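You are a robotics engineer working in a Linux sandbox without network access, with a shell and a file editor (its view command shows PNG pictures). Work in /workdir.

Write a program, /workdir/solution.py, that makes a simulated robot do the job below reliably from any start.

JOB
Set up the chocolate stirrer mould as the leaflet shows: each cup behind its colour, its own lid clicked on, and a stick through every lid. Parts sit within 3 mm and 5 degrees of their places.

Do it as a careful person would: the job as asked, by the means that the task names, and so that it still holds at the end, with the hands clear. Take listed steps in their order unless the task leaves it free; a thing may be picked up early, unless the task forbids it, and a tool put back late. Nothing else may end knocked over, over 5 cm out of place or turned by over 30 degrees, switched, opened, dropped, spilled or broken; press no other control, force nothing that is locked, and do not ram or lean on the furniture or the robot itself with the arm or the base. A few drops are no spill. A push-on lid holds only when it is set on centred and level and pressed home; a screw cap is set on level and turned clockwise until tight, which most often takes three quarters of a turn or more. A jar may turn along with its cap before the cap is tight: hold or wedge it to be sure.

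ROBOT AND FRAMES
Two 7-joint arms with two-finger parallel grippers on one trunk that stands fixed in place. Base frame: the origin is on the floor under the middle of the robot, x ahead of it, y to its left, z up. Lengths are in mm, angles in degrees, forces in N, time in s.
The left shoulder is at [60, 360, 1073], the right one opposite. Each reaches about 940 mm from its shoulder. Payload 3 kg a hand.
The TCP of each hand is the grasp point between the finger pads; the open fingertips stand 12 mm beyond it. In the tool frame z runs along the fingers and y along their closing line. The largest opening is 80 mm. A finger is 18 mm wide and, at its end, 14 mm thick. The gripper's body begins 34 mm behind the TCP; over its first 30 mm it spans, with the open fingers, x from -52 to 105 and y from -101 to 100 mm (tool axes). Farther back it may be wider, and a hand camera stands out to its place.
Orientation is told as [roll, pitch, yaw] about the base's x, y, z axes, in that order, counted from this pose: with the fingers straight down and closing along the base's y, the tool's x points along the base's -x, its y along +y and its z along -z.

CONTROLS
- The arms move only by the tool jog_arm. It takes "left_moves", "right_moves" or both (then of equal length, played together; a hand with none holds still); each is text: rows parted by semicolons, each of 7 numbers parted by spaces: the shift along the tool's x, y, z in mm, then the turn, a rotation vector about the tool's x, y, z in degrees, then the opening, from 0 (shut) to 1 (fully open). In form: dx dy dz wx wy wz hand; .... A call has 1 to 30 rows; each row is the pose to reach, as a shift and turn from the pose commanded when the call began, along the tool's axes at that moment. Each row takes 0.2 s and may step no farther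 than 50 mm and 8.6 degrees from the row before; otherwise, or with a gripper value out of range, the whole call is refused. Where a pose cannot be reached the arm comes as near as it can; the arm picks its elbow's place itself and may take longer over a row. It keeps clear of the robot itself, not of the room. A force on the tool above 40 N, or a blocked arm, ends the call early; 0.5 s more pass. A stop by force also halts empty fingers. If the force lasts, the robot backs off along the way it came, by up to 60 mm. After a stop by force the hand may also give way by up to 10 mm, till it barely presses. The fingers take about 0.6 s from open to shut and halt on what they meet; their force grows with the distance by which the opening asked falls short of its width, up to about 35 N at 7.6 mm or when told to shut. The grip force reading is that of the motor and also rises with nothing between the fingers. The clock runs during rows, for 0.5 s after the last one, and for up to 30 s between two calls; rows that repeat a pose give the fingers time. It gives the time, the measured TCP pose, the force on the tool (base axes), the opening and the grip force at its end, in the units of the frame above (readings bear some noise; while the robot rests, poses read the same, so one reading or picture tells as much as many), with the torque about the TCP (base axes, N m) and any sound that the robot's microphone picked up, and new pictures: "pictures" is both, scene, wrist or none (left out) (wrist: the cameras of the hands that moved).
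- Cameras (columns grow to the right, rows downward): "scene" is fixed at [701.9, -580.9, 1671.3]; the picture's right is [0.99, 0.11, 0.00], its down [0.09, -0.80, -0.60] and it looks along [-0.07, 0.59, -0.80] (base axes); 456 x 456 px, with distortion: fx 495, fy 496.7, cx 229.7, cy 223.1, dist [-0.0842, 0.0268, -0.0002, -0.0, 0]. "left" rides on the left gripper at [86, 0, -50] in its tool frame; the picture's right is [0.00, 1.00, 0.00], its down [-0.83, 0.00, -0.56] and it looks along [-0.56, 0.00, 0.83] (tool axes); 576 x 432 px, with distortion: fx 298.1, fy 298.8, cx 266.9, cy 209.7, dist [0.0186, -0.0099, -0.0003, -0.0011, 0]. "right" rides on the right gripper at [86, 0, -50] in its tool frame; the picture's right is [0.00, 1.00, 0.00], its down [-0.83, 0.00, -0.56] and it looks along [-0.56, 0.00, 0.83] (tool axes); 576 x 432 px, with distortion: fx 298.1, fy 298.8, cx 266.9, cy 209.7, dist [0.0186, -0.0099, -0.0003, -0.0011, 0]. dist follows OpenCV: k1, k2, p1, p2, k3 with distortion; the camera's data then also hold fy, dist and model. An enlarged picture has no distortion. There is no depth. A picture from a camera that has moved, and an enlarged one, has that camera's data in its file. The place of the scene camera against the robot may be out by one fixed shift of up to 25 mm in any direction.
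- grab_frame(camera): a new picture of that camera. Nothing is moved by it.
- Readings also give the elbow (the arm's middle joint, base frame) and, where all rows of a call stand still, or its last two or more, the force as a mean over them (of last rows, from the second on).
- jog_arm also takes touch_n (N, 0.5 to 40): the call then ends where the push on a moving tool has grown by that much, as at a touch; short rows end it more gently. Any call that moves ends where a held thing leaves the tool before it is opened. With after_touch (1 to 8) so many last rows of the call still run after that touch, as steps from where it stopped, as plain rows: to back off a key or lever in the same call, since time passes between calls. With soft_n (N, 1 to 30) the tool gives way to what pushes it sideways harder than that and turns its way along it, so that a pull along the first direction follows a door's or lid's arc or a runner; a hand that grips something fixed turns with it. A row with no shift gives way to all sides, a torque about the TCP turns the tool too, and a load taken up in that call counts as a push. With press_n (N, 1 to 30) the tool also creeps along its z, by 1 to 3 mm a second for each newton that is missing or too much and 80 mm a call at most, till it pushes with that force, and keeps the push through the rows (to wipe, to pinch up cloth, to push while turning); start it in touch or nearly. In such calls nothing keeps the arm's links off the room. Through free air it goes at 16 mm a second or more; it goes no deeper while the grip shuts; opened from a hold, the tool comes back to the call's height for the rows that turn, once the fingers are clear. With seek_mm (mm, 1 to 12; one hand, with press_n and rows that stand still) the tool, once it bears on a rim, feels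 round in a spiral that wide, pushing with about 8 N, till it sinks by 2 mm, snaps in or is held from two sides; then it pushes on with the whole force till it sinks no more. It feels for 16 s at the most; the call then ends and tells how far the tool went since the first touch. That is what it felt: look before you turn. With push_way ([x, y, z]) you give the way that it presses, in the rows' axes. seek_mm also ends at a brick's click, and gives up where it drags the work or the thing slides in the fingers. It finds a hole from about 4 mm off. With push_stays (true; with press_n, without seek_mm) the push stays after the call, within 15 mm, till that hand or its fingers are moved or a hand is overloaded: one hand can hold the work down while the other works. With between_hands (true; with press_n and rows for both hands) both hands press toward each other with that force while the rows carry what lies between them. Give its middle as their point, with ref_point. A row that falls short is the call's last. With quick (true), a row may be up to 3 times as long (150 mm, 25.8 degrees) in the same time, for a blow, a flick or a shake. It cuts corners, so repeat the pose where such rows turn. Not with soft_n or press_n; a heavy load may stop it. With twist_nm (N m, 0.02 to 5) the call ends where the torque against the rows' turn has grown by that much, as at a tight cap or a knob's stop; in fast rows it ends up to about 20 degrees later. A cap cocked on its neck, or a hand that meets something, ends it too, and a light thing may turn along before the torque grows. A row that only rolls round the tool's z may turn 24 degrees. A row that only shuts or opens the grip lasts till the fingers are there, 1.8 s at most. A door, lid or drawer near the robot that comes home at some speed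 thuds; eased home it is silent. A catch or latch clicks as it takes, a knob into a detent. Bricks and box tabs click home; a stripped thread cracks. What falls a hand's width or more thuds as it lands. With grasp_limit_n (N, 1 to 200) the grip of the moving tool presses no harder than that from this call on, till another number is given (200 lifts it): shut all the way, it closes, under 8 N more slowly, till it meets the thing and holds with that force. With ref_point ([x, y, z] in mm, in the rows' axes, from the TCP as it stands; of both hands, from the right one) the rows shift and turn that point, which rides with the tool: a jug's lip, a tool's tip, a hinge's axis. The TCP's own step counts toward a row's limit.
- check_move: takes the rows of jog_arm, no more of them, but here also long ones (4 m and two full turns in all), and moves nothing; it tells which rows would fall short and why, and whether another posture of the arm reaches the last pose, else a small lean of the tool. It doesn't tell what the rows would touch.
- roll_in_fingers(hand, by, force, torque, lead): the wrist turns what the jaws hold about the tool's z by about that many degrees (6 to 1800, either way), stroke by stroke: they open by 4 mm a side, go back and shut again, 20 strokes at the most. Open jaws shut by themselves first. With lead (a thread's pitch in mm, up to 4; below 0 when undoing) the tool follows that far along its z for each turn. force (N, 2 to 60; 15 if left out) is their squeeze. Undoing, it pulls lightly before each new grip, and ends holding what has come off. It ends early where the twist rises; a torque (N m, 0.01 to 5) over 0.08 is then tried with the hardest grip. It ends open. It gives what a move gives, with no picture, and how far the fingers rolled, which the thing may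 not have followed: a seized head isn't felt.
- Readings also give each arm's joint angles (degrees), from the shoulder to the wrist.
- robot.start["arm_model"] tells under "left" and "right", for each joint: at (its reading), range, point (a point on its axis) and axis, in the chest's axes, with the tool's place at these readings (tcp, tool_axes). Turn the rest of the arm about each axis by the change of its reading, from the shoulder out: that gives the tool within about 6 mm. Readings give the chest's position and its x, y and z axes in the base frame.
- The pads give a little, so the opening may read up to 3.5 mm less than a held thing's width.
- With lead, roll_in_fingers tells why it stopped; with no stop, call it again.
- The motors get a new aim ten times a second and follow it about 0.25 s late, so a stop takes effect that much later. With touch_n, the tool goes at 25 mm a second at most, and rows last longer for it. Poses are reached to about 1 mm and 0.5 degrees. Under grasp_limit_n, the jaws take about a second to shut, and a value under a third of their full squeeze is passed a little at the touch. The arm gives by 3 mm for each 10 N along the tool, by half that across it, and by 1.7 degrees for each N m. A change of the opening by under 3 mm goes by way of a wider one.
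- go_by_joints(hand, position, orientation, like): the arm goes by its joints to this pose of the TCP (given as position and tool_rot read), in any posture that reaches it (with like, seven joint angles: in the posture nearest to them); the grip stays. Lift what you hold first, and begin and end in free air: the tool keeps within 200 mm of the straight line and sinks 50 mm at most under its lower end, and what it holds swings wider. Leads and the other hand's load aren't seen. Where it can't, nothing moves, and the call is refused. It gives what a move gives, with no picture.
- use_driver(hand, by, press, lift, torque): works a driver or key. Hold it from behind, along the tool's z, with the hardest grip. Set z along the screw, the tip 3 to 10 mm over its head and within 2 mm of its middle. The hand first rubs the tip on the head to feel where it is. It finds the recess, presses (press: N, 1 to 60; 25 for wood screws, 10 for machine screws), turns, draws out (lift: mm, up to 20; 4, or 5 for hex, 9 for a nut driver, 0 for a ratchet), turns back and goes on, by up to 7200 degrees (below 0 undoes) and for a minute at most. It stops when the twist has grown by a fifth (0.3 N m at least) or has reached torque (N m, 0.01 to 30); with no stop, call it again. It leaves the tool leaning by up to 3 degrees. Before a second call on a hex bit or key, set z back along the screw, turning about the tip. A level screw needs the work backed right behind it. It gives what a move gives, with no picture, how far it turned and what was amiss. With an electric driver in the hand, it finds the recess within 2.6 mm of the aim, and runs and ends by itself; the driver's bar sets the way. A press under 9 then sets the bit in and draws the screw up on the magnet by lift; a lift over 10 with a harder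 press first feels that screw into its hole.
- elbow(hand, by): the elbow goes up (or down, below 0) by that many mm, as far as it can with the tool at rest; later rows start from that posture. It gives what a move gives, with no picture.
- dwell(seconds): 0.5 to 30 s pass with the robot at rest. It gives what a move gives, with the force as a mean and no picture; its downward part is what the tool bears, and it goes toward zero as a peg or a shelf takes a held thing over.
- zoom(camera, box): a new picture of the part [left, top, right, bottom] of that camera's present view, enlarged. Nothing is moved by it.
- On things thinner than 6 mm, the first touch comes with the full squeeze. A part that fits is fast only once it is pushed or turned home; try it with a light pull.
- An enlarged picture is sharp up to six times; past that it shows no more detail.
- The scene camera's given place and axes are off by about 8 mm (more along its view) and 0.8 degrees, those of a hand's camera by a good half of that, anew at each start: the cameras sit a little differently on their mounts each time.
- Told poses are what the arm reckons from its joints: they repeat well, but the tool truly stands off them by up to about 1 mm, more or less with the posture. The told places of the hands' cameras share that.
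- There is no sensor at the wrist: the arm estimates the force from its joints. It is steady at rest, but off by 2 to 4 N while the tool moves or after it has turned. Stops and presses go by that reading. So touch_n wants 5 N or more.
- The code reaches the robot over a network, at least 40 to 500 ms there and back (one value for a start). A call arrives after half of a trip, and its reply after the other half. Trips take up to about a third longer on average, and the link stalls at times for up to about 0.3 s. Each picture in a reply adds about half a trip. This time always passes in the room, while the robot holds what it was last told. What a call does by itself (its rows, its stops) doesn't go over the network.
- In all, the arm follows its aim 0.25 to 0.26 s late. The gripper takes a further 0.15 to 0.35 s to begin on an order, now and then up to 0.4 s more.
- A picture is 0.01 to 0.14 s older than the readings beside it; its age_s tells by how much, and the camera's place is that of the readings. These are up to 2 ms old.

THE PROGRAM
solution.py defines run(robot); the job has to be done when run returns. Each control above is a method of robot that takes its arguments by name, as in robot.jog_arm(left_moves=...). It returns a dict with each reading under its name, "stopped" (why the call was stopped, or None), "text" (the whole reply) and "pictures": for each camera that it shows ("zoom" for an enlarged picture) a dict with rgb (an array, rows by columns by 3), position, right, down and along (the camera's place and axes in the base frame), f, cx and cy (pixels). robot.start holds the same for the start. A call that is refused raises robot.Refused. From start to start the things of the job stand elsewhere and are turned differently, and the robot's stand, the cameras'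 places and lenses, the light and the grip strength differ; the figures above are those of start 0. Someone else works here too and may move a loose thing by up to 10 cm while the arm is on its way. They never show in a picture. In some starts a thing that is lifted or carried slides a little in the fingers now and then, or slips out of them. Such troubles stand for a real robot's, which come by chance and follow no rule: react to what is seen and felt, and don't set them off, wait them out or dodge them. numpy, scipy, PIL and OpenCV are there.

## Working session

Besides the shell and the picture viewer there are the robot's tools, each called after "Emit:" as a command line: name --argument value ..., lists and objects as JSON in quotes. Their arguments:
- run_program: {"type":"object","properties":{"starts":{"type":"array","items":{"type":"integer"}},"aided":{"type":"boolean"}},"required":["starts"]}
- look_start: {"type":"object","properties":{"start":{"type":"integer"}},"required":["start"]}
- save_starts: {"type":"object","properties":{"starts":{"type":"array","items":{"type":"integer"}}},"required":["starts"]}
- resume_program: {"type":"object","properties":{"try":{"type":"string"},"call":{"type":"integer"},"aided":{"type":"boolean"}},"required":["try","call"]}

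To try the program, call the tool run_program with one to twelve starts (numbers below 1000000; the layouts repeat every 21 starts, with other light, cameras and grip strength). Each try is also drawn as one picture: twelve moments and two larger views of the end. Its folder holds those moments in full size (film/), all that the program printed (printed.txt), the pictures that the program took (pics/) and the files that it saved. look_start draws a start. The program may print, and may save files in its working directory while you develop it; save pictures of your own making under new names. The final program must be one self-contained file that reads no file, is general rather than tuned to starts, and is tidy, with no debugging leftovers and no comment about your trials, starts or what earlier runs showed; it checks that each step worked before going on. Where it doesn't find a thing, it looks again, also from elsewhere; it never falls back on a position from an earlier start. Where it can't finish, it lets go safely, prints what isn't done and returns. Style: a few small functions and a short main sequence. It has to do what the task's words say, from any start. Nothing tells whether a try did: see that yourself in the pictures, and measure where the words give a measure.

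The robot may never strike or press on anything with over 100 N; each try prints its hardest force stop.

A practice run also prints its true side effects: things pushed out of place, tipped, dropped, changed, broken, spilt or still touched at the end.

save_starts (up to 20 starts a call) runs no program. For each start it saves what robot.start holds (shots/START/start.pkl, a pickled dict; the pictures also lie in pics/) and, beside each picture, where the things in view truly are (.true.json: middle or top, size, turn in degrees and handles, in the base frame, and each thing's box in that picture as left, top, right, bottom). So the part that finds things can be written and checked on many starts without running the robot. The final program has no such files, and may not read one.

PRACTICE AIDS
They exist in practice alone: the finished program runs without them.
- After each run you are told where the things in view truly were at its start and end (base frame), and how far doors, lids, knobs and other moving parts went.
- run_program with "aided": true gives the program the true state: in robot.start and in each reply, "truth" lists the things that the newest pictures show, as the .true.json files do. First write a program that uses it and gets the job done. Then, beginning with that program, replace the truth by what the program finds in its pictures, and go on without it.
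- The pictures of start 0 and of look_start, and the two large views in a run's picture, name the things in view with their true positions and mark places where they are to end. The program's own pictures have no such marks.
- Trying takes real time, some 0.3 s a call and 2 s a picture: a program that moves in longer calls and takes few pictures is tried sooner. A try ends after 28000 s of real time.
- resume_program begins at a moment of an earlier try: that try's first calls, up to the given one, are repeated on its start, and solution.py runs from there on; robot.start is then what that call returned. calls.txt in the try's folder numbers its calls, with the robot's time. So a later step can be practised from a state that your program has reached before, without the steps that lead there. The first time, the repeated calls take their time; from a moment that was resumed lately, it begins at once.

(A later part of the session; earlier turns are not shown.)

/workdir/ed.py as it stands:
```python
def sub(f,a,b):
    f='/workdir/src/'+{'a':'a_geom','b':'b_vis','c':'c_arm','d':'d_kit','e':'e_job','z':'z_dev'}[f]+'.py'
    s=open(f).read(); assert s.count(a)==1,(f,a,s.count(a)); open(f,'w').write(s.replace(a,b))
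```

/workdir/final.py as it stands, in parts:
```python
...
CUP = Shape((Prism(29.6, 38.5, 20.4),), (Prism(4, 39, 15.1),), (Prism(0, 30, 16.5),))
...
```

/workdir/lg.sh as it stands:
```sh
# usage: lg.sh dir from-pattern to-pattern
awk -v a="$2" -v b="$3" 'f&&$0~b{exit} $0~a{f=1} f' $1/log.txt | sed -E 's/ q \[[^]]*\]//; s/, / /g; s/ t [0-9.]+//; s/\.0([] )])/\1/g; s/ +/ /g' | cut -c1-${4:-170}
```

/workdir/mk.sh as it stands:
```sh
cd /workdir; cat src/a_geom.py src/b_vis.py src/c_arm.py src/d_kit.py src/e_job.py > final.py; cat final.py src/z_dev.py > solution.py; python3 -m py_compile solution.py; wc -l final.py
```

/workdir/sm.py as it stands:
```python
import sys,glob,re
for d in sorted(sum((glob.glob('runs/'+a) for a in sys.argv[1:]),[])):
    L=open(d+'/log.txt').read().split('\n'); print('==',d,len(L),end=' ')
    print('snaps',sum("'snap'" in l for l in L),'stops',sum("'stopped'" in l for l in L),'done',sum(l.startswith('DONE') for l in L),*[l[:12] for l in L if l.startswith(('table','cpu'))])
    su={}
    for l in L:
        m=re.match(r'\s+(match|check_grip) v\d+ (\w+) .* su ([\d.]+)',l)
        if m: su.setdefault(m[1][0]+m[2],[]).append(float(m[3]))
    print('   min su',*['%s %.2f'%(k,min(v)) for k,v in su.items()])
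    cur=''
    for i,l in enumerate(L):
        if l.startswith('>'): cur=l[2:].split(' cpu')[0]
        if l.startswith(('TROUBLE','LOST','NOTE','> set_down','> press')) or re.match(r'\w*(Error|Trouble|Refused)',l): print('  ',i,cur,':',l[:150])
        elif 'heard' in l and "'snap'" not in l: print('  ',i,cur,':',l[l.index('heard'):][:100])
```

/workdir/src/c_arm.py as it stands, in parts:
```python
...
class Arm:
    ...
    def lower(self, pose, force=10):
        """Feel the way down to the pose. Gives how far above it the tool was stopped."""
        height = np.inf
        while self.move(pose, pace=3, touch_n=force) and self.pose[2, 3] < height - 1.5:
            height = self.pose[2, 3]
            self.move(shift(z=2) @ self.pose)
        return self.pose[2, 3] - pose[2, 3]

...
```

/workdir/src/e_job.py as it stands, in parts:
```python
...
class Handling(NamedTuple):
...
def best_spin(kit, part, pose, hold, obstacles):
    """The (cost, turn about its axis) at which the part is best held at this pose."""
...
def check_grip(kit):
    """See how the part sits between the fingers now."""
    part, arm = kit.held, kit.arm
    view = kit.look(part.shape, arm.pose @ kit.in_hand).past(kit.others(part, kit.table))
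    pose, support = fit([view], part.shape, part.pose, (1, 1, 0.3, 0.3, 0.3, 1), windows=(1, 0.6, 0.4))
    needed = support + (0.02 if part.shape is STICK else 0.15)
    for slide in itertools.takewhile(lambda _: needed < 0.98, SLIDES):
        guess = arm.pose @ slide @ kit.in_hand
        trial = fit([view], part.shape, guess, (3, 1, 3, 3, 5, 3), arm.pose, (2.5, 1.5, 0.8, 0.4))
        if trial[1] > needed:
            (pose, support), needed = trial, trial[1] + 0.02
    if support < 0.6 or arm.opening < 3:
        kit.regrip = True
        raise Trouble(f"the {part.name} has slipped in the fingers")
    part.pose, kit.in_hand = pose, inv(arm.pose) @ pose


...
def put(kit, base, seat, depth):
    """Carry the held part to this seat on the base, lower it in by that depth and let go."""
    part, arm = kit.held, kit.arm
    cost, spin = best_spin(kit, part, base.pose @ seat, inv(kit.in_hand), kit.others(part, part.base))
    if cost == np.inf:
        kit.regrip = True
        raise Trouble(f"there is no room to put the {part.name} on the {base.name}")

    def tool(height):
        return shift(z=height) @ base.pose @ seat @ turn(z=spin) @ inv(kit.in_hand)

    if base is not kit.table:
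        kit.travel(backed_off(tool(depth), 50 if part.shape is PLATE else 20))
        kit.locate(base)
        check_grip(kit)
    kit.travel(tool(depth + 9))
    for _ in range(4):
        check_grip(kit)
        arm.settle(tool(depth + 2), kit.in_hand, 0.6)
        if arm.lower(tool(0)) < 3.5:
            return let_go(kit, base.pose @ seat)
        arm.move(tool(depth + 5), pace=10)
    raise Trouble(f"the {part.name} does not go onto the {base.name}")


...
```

```bash
cd /workdir && sh lg.sh runs/016_start6 "> put cream cup" "> pick brown lid" 130 | grep -v colour | tail -14; grep "TRUTH cream lid" runs/016_start6/log.txt | tail -2; echo; sh lg.sh runs/016_start10 "> put orange cup" "> pick cream lid" 150 | grep -v colour | tail -n +7 | head -22; echo; for r in runs/016*; do grep -h "'snap'" $r/log.txt | sed -E 's/.*jog t [0-9.]+ \[[^,]*, [^,]*, ([0-9.]+)\].*F \[[^,]*, [^,]*, ([-0-9.]+)\].*/\1:\2/' | tr '\n' ' '; echo; done
```

```text
 #292 jog [665.6 -0.9 938.3] [0.1 14.4 167] F [0.8 1.9 -0.3] op 35.3 
 TRUTH cream lid [(663 0 924 0 1)]
 check_grip v80 LID [662.5 0.7 917.6] d [-0. 0.1 -0.1] lean 0.2 su 0.98/0.98 n1
 #295 jog [665.4 -0.8 931.6] [0.1 14.4 167] F [-1.7 1 0] op 35.3 
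 TRUTH cream lid [(663 0 918 0 1)]
 #297 jog [664.9 -0.9 924] [0.1 14.4 167] F [1.8 -1.7 0.1] op 35.1 {'touch_n': 10} 
 TRUTH cream lid [(662 -1 911 0 0)]
> let_go cpu 68
 #298 jog [664.9 -1 923.9] [0.1 14.4 167.5] F [1.4 -1.4 0.4] op 45.2 {'heard': 'snap'}
 #299 jog [665.4 -0.8 948.8] [0.1 14.4 167.5] F [1.9 -2.3 -2] op 45.2 
 #300 jog [621.3 8.8 963.3] [0.1 14.4 167.5] F [2.9 -0.7 0.1] op 45.2 
 match v81 LID [661.7 0.6 904. ] d [-0.6 0. 1.1] lean 0.3 su 0.96/0.96 n2
HOME cream lid [-0.7 -0.5 0. ] lean 0.0
HOME cream lid [-0.7 -0.5 0. ] lean 0.0
      TRUTH cream lid [(662.0, 0.0, 911.0, 0, 0)]
      TRUTH cream lid [(663.0, 1.0, 911.0, 0, 0)]

 #240 jog [739 -8.2 940.5] [-0.2 20 156.6] F [0.5 1.3 -0.7] op 37.6 
 TRUTH orange lid [(738 -8 925 0 0)]
 check_grip v73 LID [737.4 -8.4 918.4] d [-0.3 -0. 0.1] lean 0.1 su 0.98/0.98 n1
 #243 jog [738.9 -7.2 934.2] [-0.1 20.1 156.1] F [1.7 1 0.2] op 37.6 
 TRUTH orange lid [(738 -7 919 0 0)]
 #245 jog [738.8 -8.3 933.6] [0.3 20.2 156.8] F [1.7 1.1 0.5] op 37.6 
 TRUTH orange lid [(738 -8 919 0 0)]
 #247 jog [740 -7.6 933.7] [-0.2 20 156.1] F [1.6 0.7 0.6] op 37.6 
 TRUTH orange lid [(739 -8 918 0 0)]
 #249 jog [739 -7.8 933.7] [-0.1 20 156.6] F [2.4 0.6 -0.4] op 37.6 
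 TRUTH orange lid [(738 -8 919 0 0)]
 TRUTH orange lid [(738 -8 918 0 0)]
 #251 jog [739.1 -7.7 926.5] [-0.1 20 156.6] F [-0.6 0.4 2.7] op 37.6 {'touch_n': 10} 
 TRUTH orange lid [(738 -8 911 0 0)]
> let_go cpu 64
 #252 jog [738.9 -7.9 926] [-0.1 20 156.6] F [-1.1 0 1.1] op 45.6 
 #253 jog [738.8 -8 950.6] [-0.1 20 156.6] F [-2 0.6 -2.4] op 45.6 
 #254 jog [697.6 10 966.4] [-0.1 20 156.6] F [1.5 0.1 -1.5] op 45.6 
 match v74 LID [737.1 -8.1 903.6] d [-0.5 0.1 0.2] lean 0.4 su 0.98/0.97 n2
HOME orange lid [-0.3 -0.3 0. ] lean 0.0
> press_home orange lid cpu 65
 #257 jog [697.7 10 966.4] [-0.1 20 156.6] F [1.3 0 -1.4] op 0 

925.1:1.3 932.6:1.9 932.5:9.7 924.6:-1.3 
924.2:0.1 924.8:4.2 927.2:0.7 925.2:1.9 
924.4:2.0 924.4:1.4 924.3:0.5 924.8:0.3 
925.0:3.9 924.7:1.8 923.9:0.4 924.8:3.0 
925.1:0.0 924.9:2.4 925.9:1.5 925.2:3.5 
924.8:-0.4 932.1:11.0 924.3:0.7 924.3:0.8 
```

```bash
cd /workdir && python3 - <<'EOF'
from ed import sub
sub('e','''        if arm.lower(tool(0)) < 3.5:
''','''        if arm.lower(tool(-press)) - press < 3.5:
''')
sub('e','''    part, arm = kit.held, kit.arm
    cost, spin = best_spin(''','''    part, arm = kit.held, kit.arm
    press = 2 if base.shape is CUP else 0
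    cost, spin = best_spin(''')
EOF
sh mk.sh
```

```text
1033 final.py
```

Emit:
run_program --starts '[11,12,13,14,15,16,17,19]' --aided true

```text
start 11: the program ran to its end; ended at 681 s after 487 calls; force stops 0; side effects: none; picture: runs/017_start11/film.png
truly, at the start (base frame, mm): mould stand middle [746.0, -76.0, 878.0], turned -41.0 degrees; four-hole plate middle [653.0, -129.0, 855.0], turned -43.0 degrees; brown mould cup middle [552.0, -152.0, 869.0], turned -12.0 degrees; wooden stirrer stick middle [504.0, 58.0, 901.0], turned -21.0 degrees; cream mould cup middle [440.0, -31.0, 869.0], turned -63.0 degrees; wooden stirrer stick middle [549.0, 42.0, 901.0], turned -21.0 degrees; orange mould cup middle [602.0, -212.0, 869.0], turned 178.0 degrees; wooden stirrer stick middle [488.0, 17.0, 901.0], turned -21.0 degrees; green mould cup middle [515.0, -93.0, 869.0], turned -50.0 degrees; wooden stirrer stick middle [533.0, 0.0, 901.0], turned -21.0 degrees; brown mould lid middle [765.0, -240.0, 857.0], turned -50.0 degrees; cream mould lid middle [871.0, -220.0, 857.0], turned -42.0 degrees; orange mould lid middle [671.0, -249.0, 857.0], turned -37.0 degrees; green mould lid middle [713.0, -301.0, 857.0], turned 171.0 degrees; stick block middle [519.0, 29.0, 864.0], turned -21.0 degrees; leaflet middle [835.0, 61.0, 983.0], turned -46.0 degrees
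truly, at the end (base frame, mm): mould stand middle [746.0, -76.0, 878.0], turned -41.0 degrees; four-hole plate middle [746.0, -77.0, 895.0], turned -41.0 degrees; brown mould cup middle [692.0, -29.0, 889.0], turned -48.0 degrees; wooden stirrer stick middle [801.0, -123.0, 919.0], turned -45.0 degrees; cream mould cup middle [729.0, -61.0, 889.0], turned -114.0 degrees; wooden stirrer stick middle [729.0, -60.0, 919.0], turned -34.0 degrees; orange mould cup middle [765.0, -92.0, 889.0], turned 155.0 degrees; wooden stirrer stick middle [766.0, -92.0, 919.0], turned -41.0 degrees; green mould cup middle [801.0, -123.0, 889.0], turned -76.0 degrees; wooden stirrer stick middle [692.0, -29.0, 919.0], turned -28.0 degrees; brown mould lid middle [692.0, -29.0, 910.0], turned -75.0 degrees; cream mould lid middle [729.0, -61.0, 910.0], turned -39.0 degrees; orange mould lid middle [765.0, -92.0, 910.0], turned -58.0 degrees; green mould lid middle [801.0, -123.0, 910.0], turned 174.0 degrees; stick block middle [519.0, 29.0, 864.0], turned -21.0 degrees; leaflet middle [835.0, 61.0, 983.0], turned -46.0 degrees
Setback: the orange cup is not where it was expected
The mould is set up.

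start 12: the program ran to its end; ended at 584 s after 455 calls; force stops 0; side effects: none; picture: runs/017_start12/film.png
truly, at the start (base frame, mm): mould stand middle [740.0, -26.0, 878.0], turned -43.0 degrees; four-hole plate middle [686.0, -86.0, 855.0], turned -43.0 degrees; brown mould cup middle [596.0, -99.0, 869.0], turned 151.0 degrees; wooden stirrer stick middle [559.0, 84.0, 901.0], turned -37.0 degrees; cream mould cup middle [488.0, -4.0, 869.0], turned -20.0 degrees; wooden stirrer stick middle [598.0, 55.0, 901.0], turned -37.0 degrees; orange mould cup middle [623.0, -163.0, 869.0], turned -34.0 degrees; wooden stirrer stick middle [533.0, 48.0, 901.0], turned -37.0 degrees; green mould cup middle [528.0, -64.0, 869.0], turned -46.0 degrees; wooden stirrer stick middle [571.0, 19.0, 901.0], turned -37.0 degrees; brown mould lid middle [820.0, -219.0, 857.0], turned 177.0 degrees; cream mould lid middle [917.0, -196.0, 857.0], turned -41.0 degrees; orange mould lid middle [713.0, -242.0, 857.0], turned -40.0 degrees; green mould lid middle [782.0, -281.0, 857.0], turned -49.0 degrees; stick block middle [565.0, 52.0, 864.0], turned -37.0 degrees; leaflet middle [878.0, 74.0, 983.0], turned -44.0 degrees
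truly, at the end (base frame, mm): mould stand middle [740.0, -26.0, 878.0], turned -43.0 degrees; four-hole plate middle [741.0, -26.0, 895.0], turned -43.0 degrees; brown mould cup middle [687.0, 23.0, 889.0], turned 110.0 degrees; wooden stirrer stick middle [794.0, -75.0, 919.0], turned -57.0 degrees; cream mould cup middle [723.0, -10.0, 889.0], turned -65.0 degrees; wooden stirrer stick middle [724.0, -10.0, 919.0], turned -49.0 degrees; orange mould cup middle [759.0, -42.0, 889.0], turned -59.0 degrees; wooden stirrer stick middle [759.0, -41.0, 919.0], turned -52.0 degrees; green mould cup middle [794.0, -75.0, 889.0], turned -75.0 degrees; wooden stirrer stick middle [688.0, 23.0, 919.0], turned -41.0 degrees; brown mould lid middle [687.0, 23.0, 910.0], turned 150.0 degrees; cream mould lid middle [723.0, -10.0, 910.0], turned -59.0 degrees; orange mould lid middle [759.0, -42.0, 910.0], turned -50.0 degrees; green mould lid middle [794.0, -75.0, 910.0], turned -49.0 degrees; stick block middle [565.0, 51.0, 864.0], turned -37.0 degrees; leaflet middle [878.0, 74.0, 983.0], turned -44.0 degrees
Setback: the orange lid is not where it was expected
The mould is set up.

start 13: the program ran to its end; ended at 566 s after 453 calls; force stops 0; side effects: none; picture: runs/017_start13/film.png
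truly, at the start (base frame, mm): mould stand middle [762.0, -33.0, 878.0], turned -49.0 degrees; four-hole plate middle [692.0, -103.0, 855.0], turned -45.0 degrees; brown mould cup middle [602.0, -120.0, 869.0], turned -42.0 degrees; wooden stirrer stick middle [554.0, 86.0, 901.0], turned -49.0 degrees; cream mould cup middle [499.0, -27.0, 869.0], turned 177.0 degrees; wooden stirrer stick middle [586.0, 50.0, 901.0], turned -49.0 degrees; orange mould cup middle [658.0, -170.0, 869.0], turned -18.0 degrees; wooden stirrer stick middle [521.0, 58.0, 901.0], turned -49.0 degrees; green mould cup middle [550.0, -71.0, 869.0], turned -50.0 degrees; wooden stirrer stick middle [552.0, 21.0, 901.0], turned -49.0 degrees; brown mould lid middle [810.0, -236.0, 857.0], turned -34.0 degrees; cream mould lid middle [930.0, -166.0, 857.0], turned -164.0 degrees; orange mould lid middle [719.0, -229.0, 857.0], turned -18.0 degrees; green mould lid middle [776.0, -309.0, 857.0], turned -26.0 degrees; stick block middle [553.0, 54.0, 864.0], turned -49.0 degrees; leaflet middle [843.0, 114.0, 983.0], turned -47.0 degrees
truly, at the end (base frame, mm): mould stand middle [762.0, -33.0, 878.0], turned -49.0 degrees; four-hole plate middle [763.0, -32.0, 895.0], turned -49.0 degrees; brown mould cup middle [715.0, 22.0, 889.0], turned -84.0 degrees; wooden stirrer stick middle [811.0, -86.0, 919.0], turned -69.0 degrees; cream mould cup middle [747.0, -14.0, 889.0], turned 123.0 degrees; wooden stirrer stick middle [748.0, -14.0, 919.0], turned -59.0 degrees; orange mould cup middle [779.0, -50.0, 889.0], turned -55.0 degrees; wooden stirrer stick middle [779.0, -49.0, 919.0], turned -66.0 degrees; green mould cup middle [810.0, -86.0, 889.0], turned -83.0 degrees; wooden stirrer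 stick middle [716.0, 22.0, 919.0], turned -57.0 degrees; brown mould lid middle [715.0, 22.0, 910.0], turned -61.0 degrees; cream mould lid middle [747.0, -14.0, 910.0], turned 176.0 degrees; orange mould lid middle [779.0, -50.0, 910.0], turned -46.0 degrees; green mould lid middle [810.0, -86.0, 910.0], turned -22.0 degrees; stick block middle [553.0, 54.0, 864.0], turned -49.0 degrees; leaflet middle [843.0, 114.0, 983.0], turned -47.0 degrees
The mould is set up.

start 14: the program ran to its end; ended at 607 s after 469 calls; force stops 0; side effects: none; picture: runs/017_start14/film.png
truly, at the start (base frame, mm): mould stand middle [743.0, 42.0, 878.0], turned -42.0 degrees; four-hole plate middle [683.0, -18.0, 855.0], turned -41.0 degrees; brown mould cup middle [590.0, -35.0, 869.0], turned -32.0 degrees; wooden stirrer stick middle [597.0, 224.0, 901.0], turned -48.0 degrees; cream mould cup middle [523.0, 102.0, 869.0], turned -71.0 degrees; wooden stirrer stick middle [629.0, 188.0, 901.0], turned -48.0 degrees; orange mould cup middle [629.0, -88.0, 869.0], turned -34.0 degrees; wooden stirrer stick middle [564.0, 195.0, 901.0], turned -48.0 degrees; green mould cup middle [498.0, 24.0, 869.0], turned -46.0 degrees; wooden stirrer stick middle [596.0, 159.0, 901.0], turned -48.0 degrees; brown mould lid middle [833.0, -202.0, 857.0], turned -55.0 degrees; cream mould lid middle [895.0, -114.0, 857.0], turned -67.0 degrees; orange mould lid middle [671.0, -141.0, 857.0], turned -54.0 degrees; green mould lid middle [764.0, -185.0, 857.0], turned -34.0 degrees; stick block middle [597.0, 192.0, 864.0], turned -48.0 degrees; leaflet middle [888.0, 145.0, 983.0], turned -46.0 degrees
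truly, at the end (base frame, mm): mould stand middle [743.0, 42.0, 878.0], turned -42.0 degrees; four-hole plate middle [744.0, 41.0, 895.0], turned -42.0 degrees; brown mould cup middle [691.0, 90.0, 889.0], turned -72.0 degrees; wooden stirrer stick middle [798.0, -7.0, 919.0], turned -69.0 degrees; cream mould cup middle [726.0, 57.0, 889.0], turned -130.0 degrees; wooden stirrer stick middle [727.0, 57.0, 919.0], turned -64.0 degrees; orange mould cup middle [762.0, 26.0, 889.0], turned -60.0 degrees; wooden stirrer stick middle [763.0, 25.0, 919.0], turned -67.0 degrees; green mould cup middle [798.0, -7.0, 889.0], turned -84.0 degrees; wooden stirrer stick middle [691.0, 90.0, 919.0], turned -57.0 degrees; brown mould lid middle [691.0, 90.0, 910.0], turned -74.0 degrees; cream mould lid middle [727.0, 57.0, 911.0], turned -66.0 degrees; orange mould lid middle [763.0, 26.0, 911.0], turned -85.0 degrees; green mould lid middle [798.0, -7.0, 910.0], turned -41.0 degrees; stick block middle [597.0, 192.0, 864.0], turned -48.0 degrees; leaflet middle [888.0, 145.0, 983.0], turned -46.0 degrees
The mould is set up.

start 15: the program ran to its end; ended at 571 s after 455 calls; force stops 0; side effects: none; picture: runs/017_start15/film.png
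truly, at the start (base frame, mm): mould stand middle [755.0, 60.0, 878.0], turned -41.0 degrees; four-hole plate middle [694.0, -17.0, 855.0], turned -42.0 degrees; brown mould cup middle [619.0, -56.0, 869.0], turned -172.0 degrees; wooden stirrer stick middle [557.0, 183.0, 901.0], turned -51.0 degrees; cream mould cup middle [498.0, 98.0, 869.0], turned -44.0 degrees; wooden stirrer stick middle [587.0, 146.0, 901.0], turned -51.0 degrees; orange mould cup middle [673.0, -98.0, 869.0], turned -36.0 degrees; wooden stirrer stick middle [523.0, 155.0, 901.0], turned -51.0 degrees; green mould cup middle [533.0, 42.0, 869.0], turned -60.0 degrees; wooden stirrer stick middle [553.0, 118.0, 901.0], turned -51.0 degrees; brown mould lid middle [854.0, -170.0, 857.0], turned -65.0 degrees; cream mould lid middle [886.0, -81.0, 857.0], turned -9.0 degrees; orange mould lid middle [704.0, -156.0, 857.0], turned -29.0 degrees; green mould lid middle [765.0, -220.0, 857.0], turned -72.0 degrees; stick block middle [555.0, 150.0, 864.0], turned -51.0 degrees; leaflet middle [871.0, 164.0, 983.0], turned -45.0 degrees
truly, at the end (base frame, mm): mould stand middle [755.0, 60.0, 878.0], turned -41.0 degrees; four-hole plate middle [756.0, 61.0, 895.0], turned -41.0 degrees; brown mould cup middle [702.0, 109.0, 889.0], turned 152.0 degrees; wooden stirrer stick middle [810.0, 15.0, 919.0], turned -71.0 degrees; cream mould cup middle [738.0, 77.0, 889.0], turned -91.0 degrees; wooden stirrer stick middle [738.0, 77.0, 919.0], turned -62.0 degrees; orange mould cup middle [774.0, 45.0, 889.0], turned -77.0 degrees; wooden stirrer stick middle [774.0, 45.0, 919.0], turned -69.0 degrees; green mould cup middle [810.0, 15.0, 889.0], turned -116.0 degrees; wooden stirrer stick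 middle [702.0, 109.0, 919.0], turned -61.0 degrees; brown mould lid middle [702.0, 109.0, 910.0], turned -86.0 degrees; cream mould lid middle [738.0, 77.0, 910.0], turned -62.0 degrees; orange mould lid middle [774.0, 45.0, 910.0], turned -65.0 degrees; green mould lid middle [810.0, 15.0, 910.0], turned -76.0 degrees; stick block middle [555.0, 150.0, 864.0], turned -50.0 degrees; leaflet middle [871.0, 164.0, 983.0], turned -45.0 degrees
The mould is set up.

start 16: the program ran to its end; ended at 619 s after 455 calls; force stops 0; side effects: none; picture: runs/017_start16/film.png
truly, at the start (base frame, mm): mould stand middle [794.0, 27.0, 878.0], turned -45.0 degrees; four-hole plate middle [733.0, -48.0, 855.0], turned -55.0 degrees; brown mould cup middle [642.0, -96.0, 869.0], turned -21.0 degrees; wooden stirrer stick middle [582.0, 150.0, 901.0], turned -44.0 degrees; cream mould cup middle [520.0, 24.0, 869.0], turned 66.0 degrees; wooden stirrer stick middle [616.0, 117.0, 901.0], turned -44.0 degrees; orange mould cup middle [694.0, -133.0, 869.0], turned 46.0 degrees; wooden stirrer stick middle [551.0, 119.0, 901.0], turned -44.0 degrees; green mould cup middle [563.0, -25.0, 869.0], turned -49.0 degrees; wooden stirrer stick middle [585.0, 85.0, 901.0], turned -44.0 degrees; brown mould lid middle [849.0, -175.0, 857.0], turned 22.0 degrees; cream mould lid middle [913.0, -140.0, 857.0], turned -54.0 degrees; orange mould lid middle [740.0, -182.0, 857.0], turned -55.0 degrees; green mould lid middle [823.0, -264.0, 857.0], turned -23.0 degrees; stick block middle [583.0, 118.0, 864.0], turned -44.0 degrees; leaflet middle [906.0, 128.0, 983.0], turned -45.0 degrees
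truly, at the end (base frame, mm): mould stand middle [794.0, 27.0, 878.0], turned -45.0 degrees; four-hole plate middle [795.0, 28.0, 895.0], turned -45.0 degrees; brown mould cup middle [745.0, 80.0, 889.0], turned -60.0 degrees; wooden stirrer stick middle [847.0, -23.0, 919.0], turned -67.0 degrees; cream mould cup middle [778.0, 46.0, 889.0], turned 19.0 degrees; wooden stirrer stick middle [778.0, 46.0, 919.0], turned -54.0 degrees; orange mould cup middle [812.0, 11.0, 889.0], turned 12.0 degrees; wooden stirrer stick middle [813.0, 11.0, 919.0], turned -59.0 degrees; green mould cup middle [846.0, -23.0, 889.0], turned -62.0 degrees; wooden stirrer stick middle [745.0, 81.0, 919.0], turned -51.0 degrees; brown mould lid middle [745.0, 80.0, 910.0], turned -5.0 degrees; cream mould lid middle [778.0, 46.0, 910.0], turned -94.0 degrees; orange mould lid middle [812.0, 11.0, 910.0], turned -81.0 degrees; green mould lid middle [846.0, -23.0, 910.0], turned -24.0 degrees; stick block middle [583.0, 117.0, 864.0], turned -43.0 degrees; leaflet middle [906.0, 128.0, 983.0], turned -45.0 degrees
The mould is set up.

start 17: the program ran to its end; ended at 638 s after 500 calls; force stops 0; side effects: none; picture: runs/017_start17/film.png
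truly, at the start (base frame, mm): mould stand middle [773.0, 48.0, 878.0], turned -43.0 degrees; four-hole plate middle [675.0, 4.0, 855.0], turned -47.0 degrees; brown mould cup middle [600.0, -23.0, 869.0], turned -49.0 degrees; wooden stirrer stick middle [600.0, 222.0, 901.0], turned -49.0 degrees; cream mould cup middle [510.0, 83.0, 869.0], turned -71.0 degrees; wooden stirrer stick middle [632.0, 186.0, 901.0], turned -49.0 degrees; orange mould cup middle [647.0, -95.0, 869.0], turned -49.0 degrees; wooden stirrer stick middle [567.0, 193.0, 901.0], turned -49.0 degrees; green mould cup middle [546.0, 26.0, 869.0], turned -41.0 degrees; wooden stirrer stick middle [599.0, 157.0, 901.0], turned -49.0 degrees; brown mould lid middle [804.0, -160.0, 857.0], turned 130.0 degrees; cream mould lid middle [878.0, -104.0, 857.0], turned -162.0 degrees; orange mould lid middle [691.0, -167.0, 857.0], turned -126.0 degrees; green mould lid middle [758.0, -212.0, 857.0], turned -50.0 degrees; stick block middle [600.0, 189.0, 864.0], turned -49.0 degrees; leaflet middle [871.0, 164.0, 983.0], turned -45.0 degrees
truly, at the end (base frame, mm): mould stand middle [773.0, 48.0, 878.0], turned -43.0 degrees; four-hole plate middle [773.0, 48.0, 895.0], turned -43.0 degrees; brown mould cup middle [720.0, 97.0, 889.0], turned -94.0 degrees; wooden stirrer stick middle [827.0, -1.0, 919.0], turned -73.0 degrees; cream mould cup middle [756.0, 64.0, 889.0], turned -128.0 degrees; wooden stirrer stick middle [756.0, 65.0, 919.0], turned -64.0 degrees; orange mould cup middle [792.0, 32.0, 889.0], turned -88.0 degrees; wooden stirrer stick middle [792.0, 32.0, 919.0], turned -69.0 degrees; green mould cup middle [827.0, -1.0, 889.0], turned -99.0 degrees; wooden stirrer stick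 middle [720.0, 97.0, 919.0], turned -57.0 degrees; brown mould lid middle [720.0, 97.0, 910.0], turned 102.0 degrees; cream mould lid middle [756.0, 64.0, 910.0], turned 149.0 degrees; orange mould lid middle [792.0, 32.0, 910.0], turned -119.0 degrees; green mould lid middle [827.0, -1.0, 910.0], turned -58.0 degrees; stick block middle [600.0, 189.0, 864.0], turned -48.0 degrees; leaflet middle [871.0, 164.0, 983.0], turned -45.0 degrees
Setback: the orange lid is not where it was expected
The mould is set up.

start 19: the program ran to its end; ended at 688 s after 463 calls; force stops 0; side effects: none; picture: runs/017_start19/film.png
truly, at the start (base frame, mm): mould stand middle [736.0, -89.0, 878.0], turned -48.0 degrees; four-hole plate middle [699.0, -182.0, 855.0], turned -43.0 degrees; brown mould cup middle [586.0, -176.0, 869.0], turned -47.0 degrees; wooden stirrer stick middle [614.0, 67.0, 901.0], turned -45.0 degrees; cream mould cup middle [501.0, -29.0, 869.0], turned -11.0 degrees; wooden stirrer stick middle [647.0, 33.0, 901.0], turned -45.0 degrees; orange mould cup middle [633.0, -239.0, 869.0], turned -24.0 degrees; wooden stirrer stick middle [582.0, 36.0, 901.0], turned -45.0 degrees; green mould cup middle [539.0, -114.0, 869.0], turned -30.0 degrees; wooden stirrer stick middle [616.0, 2.0, 901.0], turned -45.0 degrees; brown mould lid middle [820.0, -306.0, 857.0], turned -43.0 degrees; cream mould lid middle [849.0, -225.0, 857.0], turned -72.0 degrees; orange mould lid middle [719.0, -300.0, 857.0], turned -51.0 degrees; green mould lid middle [790.0, -365.0, 857.0], turned -48.0 degrees; stick block middle [615.0, 35.0, 864.0], turned -45.0 degrees; leaflet middle [872.0, 1.0, 983.0], turned -44.0 degrees
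truly, at the end (base frame, mm): mould stand middle [736.0, -89.0, 878.0], turned -48.0 degrees; four-hole plate middle [737.0, -90.0, 895.0], turned -48.0 degrees; brown mould cup middle [689.0, -36.0, 889.0], turned -86.0 degrees; wooden stirrer stick middle [786.0, -143.0, 919.0], turned -66.0 degrees; cream mould cup middle [722.0, -72.0, 889.0], turned -63.0 degrees; wooden stirrer stick middle [722.0, -72.0, 919.0], turned -54.0 degrees; orange mould cup middle [753.0, -107.0, 889.0], turned -55.0 degrees; wooden stirrer stick middle [754.0, -107.0, 919.0], turned -61.0 degrees; green mould cup middle [786.0, -144.0, 889.0], turned -63.0 degrees; wooden stirrer stick middle [689.0, -36.0, 919.0], turned -49.0 degrees; brown mould lid middle [689.0, -36.0, 910.0], turned -71.0 degrees; cream mould lid middle [722.0, -72.0, 910.0], turned -80.0 degrees; orange mould lid middle [753.0, -107.0, 910.0], turned -78.0 degrees; green mould lid middle [786.0, -144.0, 910.0], turned -54.0 degrees; stick block middle [614.0, 35.0, 864.0], turned -45.0 degrees; leaflet middle [872.0, 1.0, 983.0], turned -44.0 degrees
The mould is set up.
```

```bash
cd /workdir && python3 sm.py '017*' | cut -c1-150
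```

```text
== runs/017_start11 635 snaps 4 stops 0 done 1 table 849.4 table 849.4 cpu 83.09160
   min su mPLATE 0.88 mBLOCK 0.78 mCUP 0.07 mLID 0.80 mSTICK 0.00 mSTAND 0.89 cPLATE 0.92 cCUP 0.90 cLID 0.97 cSTICK 0.94
   150 pick orange cup : TROUBLE Setback: the orange cup is not where it was expected
== runs/017_start12 622 snaps 4 stops 0 done 1 table 848.7 table 848.7 cpu 81.35827
   min su mPLATE 0.91 mBLOCK 0.89 mCUP 0.82 mLID 0.01 mSTICK 0.70 mSTAND 0.95 cPLATE 0.91 cCUP 0.94 cLID 0.96 cSTICK 0.95
   296 pick orange lid : TROUBLE Setback: the orange lid is not where it was expected
== runs/017_start13 594 snaps 4 stops 0 done 1 table 849.6 cpu 76.72301
   min su mPLATE 0.88 mBLOCK 0.96 mCUP 0.81 mLID 0.89 mSTICK 0.76 mSTAND 0.95 cPLATE 0.93 cCUP 0.91 cLID 0.96 cSTICK 0.94
== runs/017_start14 633 snaps 4 stops 0 done 1 table 848.6 cpu 77.08960
   min su mPLATE 0.82 mBLOCK 0.91 mCUP 0.90 mLID 0.85 mSTICK 0.80 mSTAND 0.92 cPLATE 0.88 cCUP 0.84 cLID 0.87 cSTICK 0.89
== runs/017_start15 618 snaps 4 stops 0 done 1 table 849.0 cpu 76.34052
   min su mPLATE 0.76 mBLOCK 0.89 mCUP 0.89 mLID 0.91 mSTICK 0.70 mSTAND 0.90 cPLATE 0.90 cCUP 0.84 cLID 0.93 cSTICK 0.90
== runs/017_start16 618 snaps 4 stops 0 done 1 table 848.9 cpu 74.38108
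   min su mPLATE 0.78 mBLOCK 0.90 mCUP 0.80 mLID 0.86 mSTICK 0.78 mSTAND 0.91 cPLATE 0.92 cCUP 0.86 cLID 0.96 cSTICK 0.95
== runs/017_start17 670 snaps 5 stops 1 done 1 table 848.2 table 848.2 cpu 87.39174
   min su mPLATE 0.77 mBLOCK 0.94 mCUP 0.92 mLID 0.04 mSTICK 0.78 mSTAND 0.96 cPLATE 0.91 cCUP 0.87 cLID 0.89 cSTICK 0.94
   288 let_go : heard': 'pop'}
   295 press_home green lid : > press_home green lid cpu 51
   316 pick orange lid : TROUBLE Setback: the orange lid is not where it was expected
   462 press_home brown lid : > press_home brown lid cpu 72
== runs/017_start19 623 snaps 4 stops 0 done 1 table 850.6 cpu 77.36449
   min su mPLATE 0.85 mBLOCK 0.88 mCUP 0.88 mLID 0.80 mSTICK 0.62 mSTAND 0.89 cPLATE 0.94 cCUP 0.90 cLID 0.95 cSTICK 0.91
```

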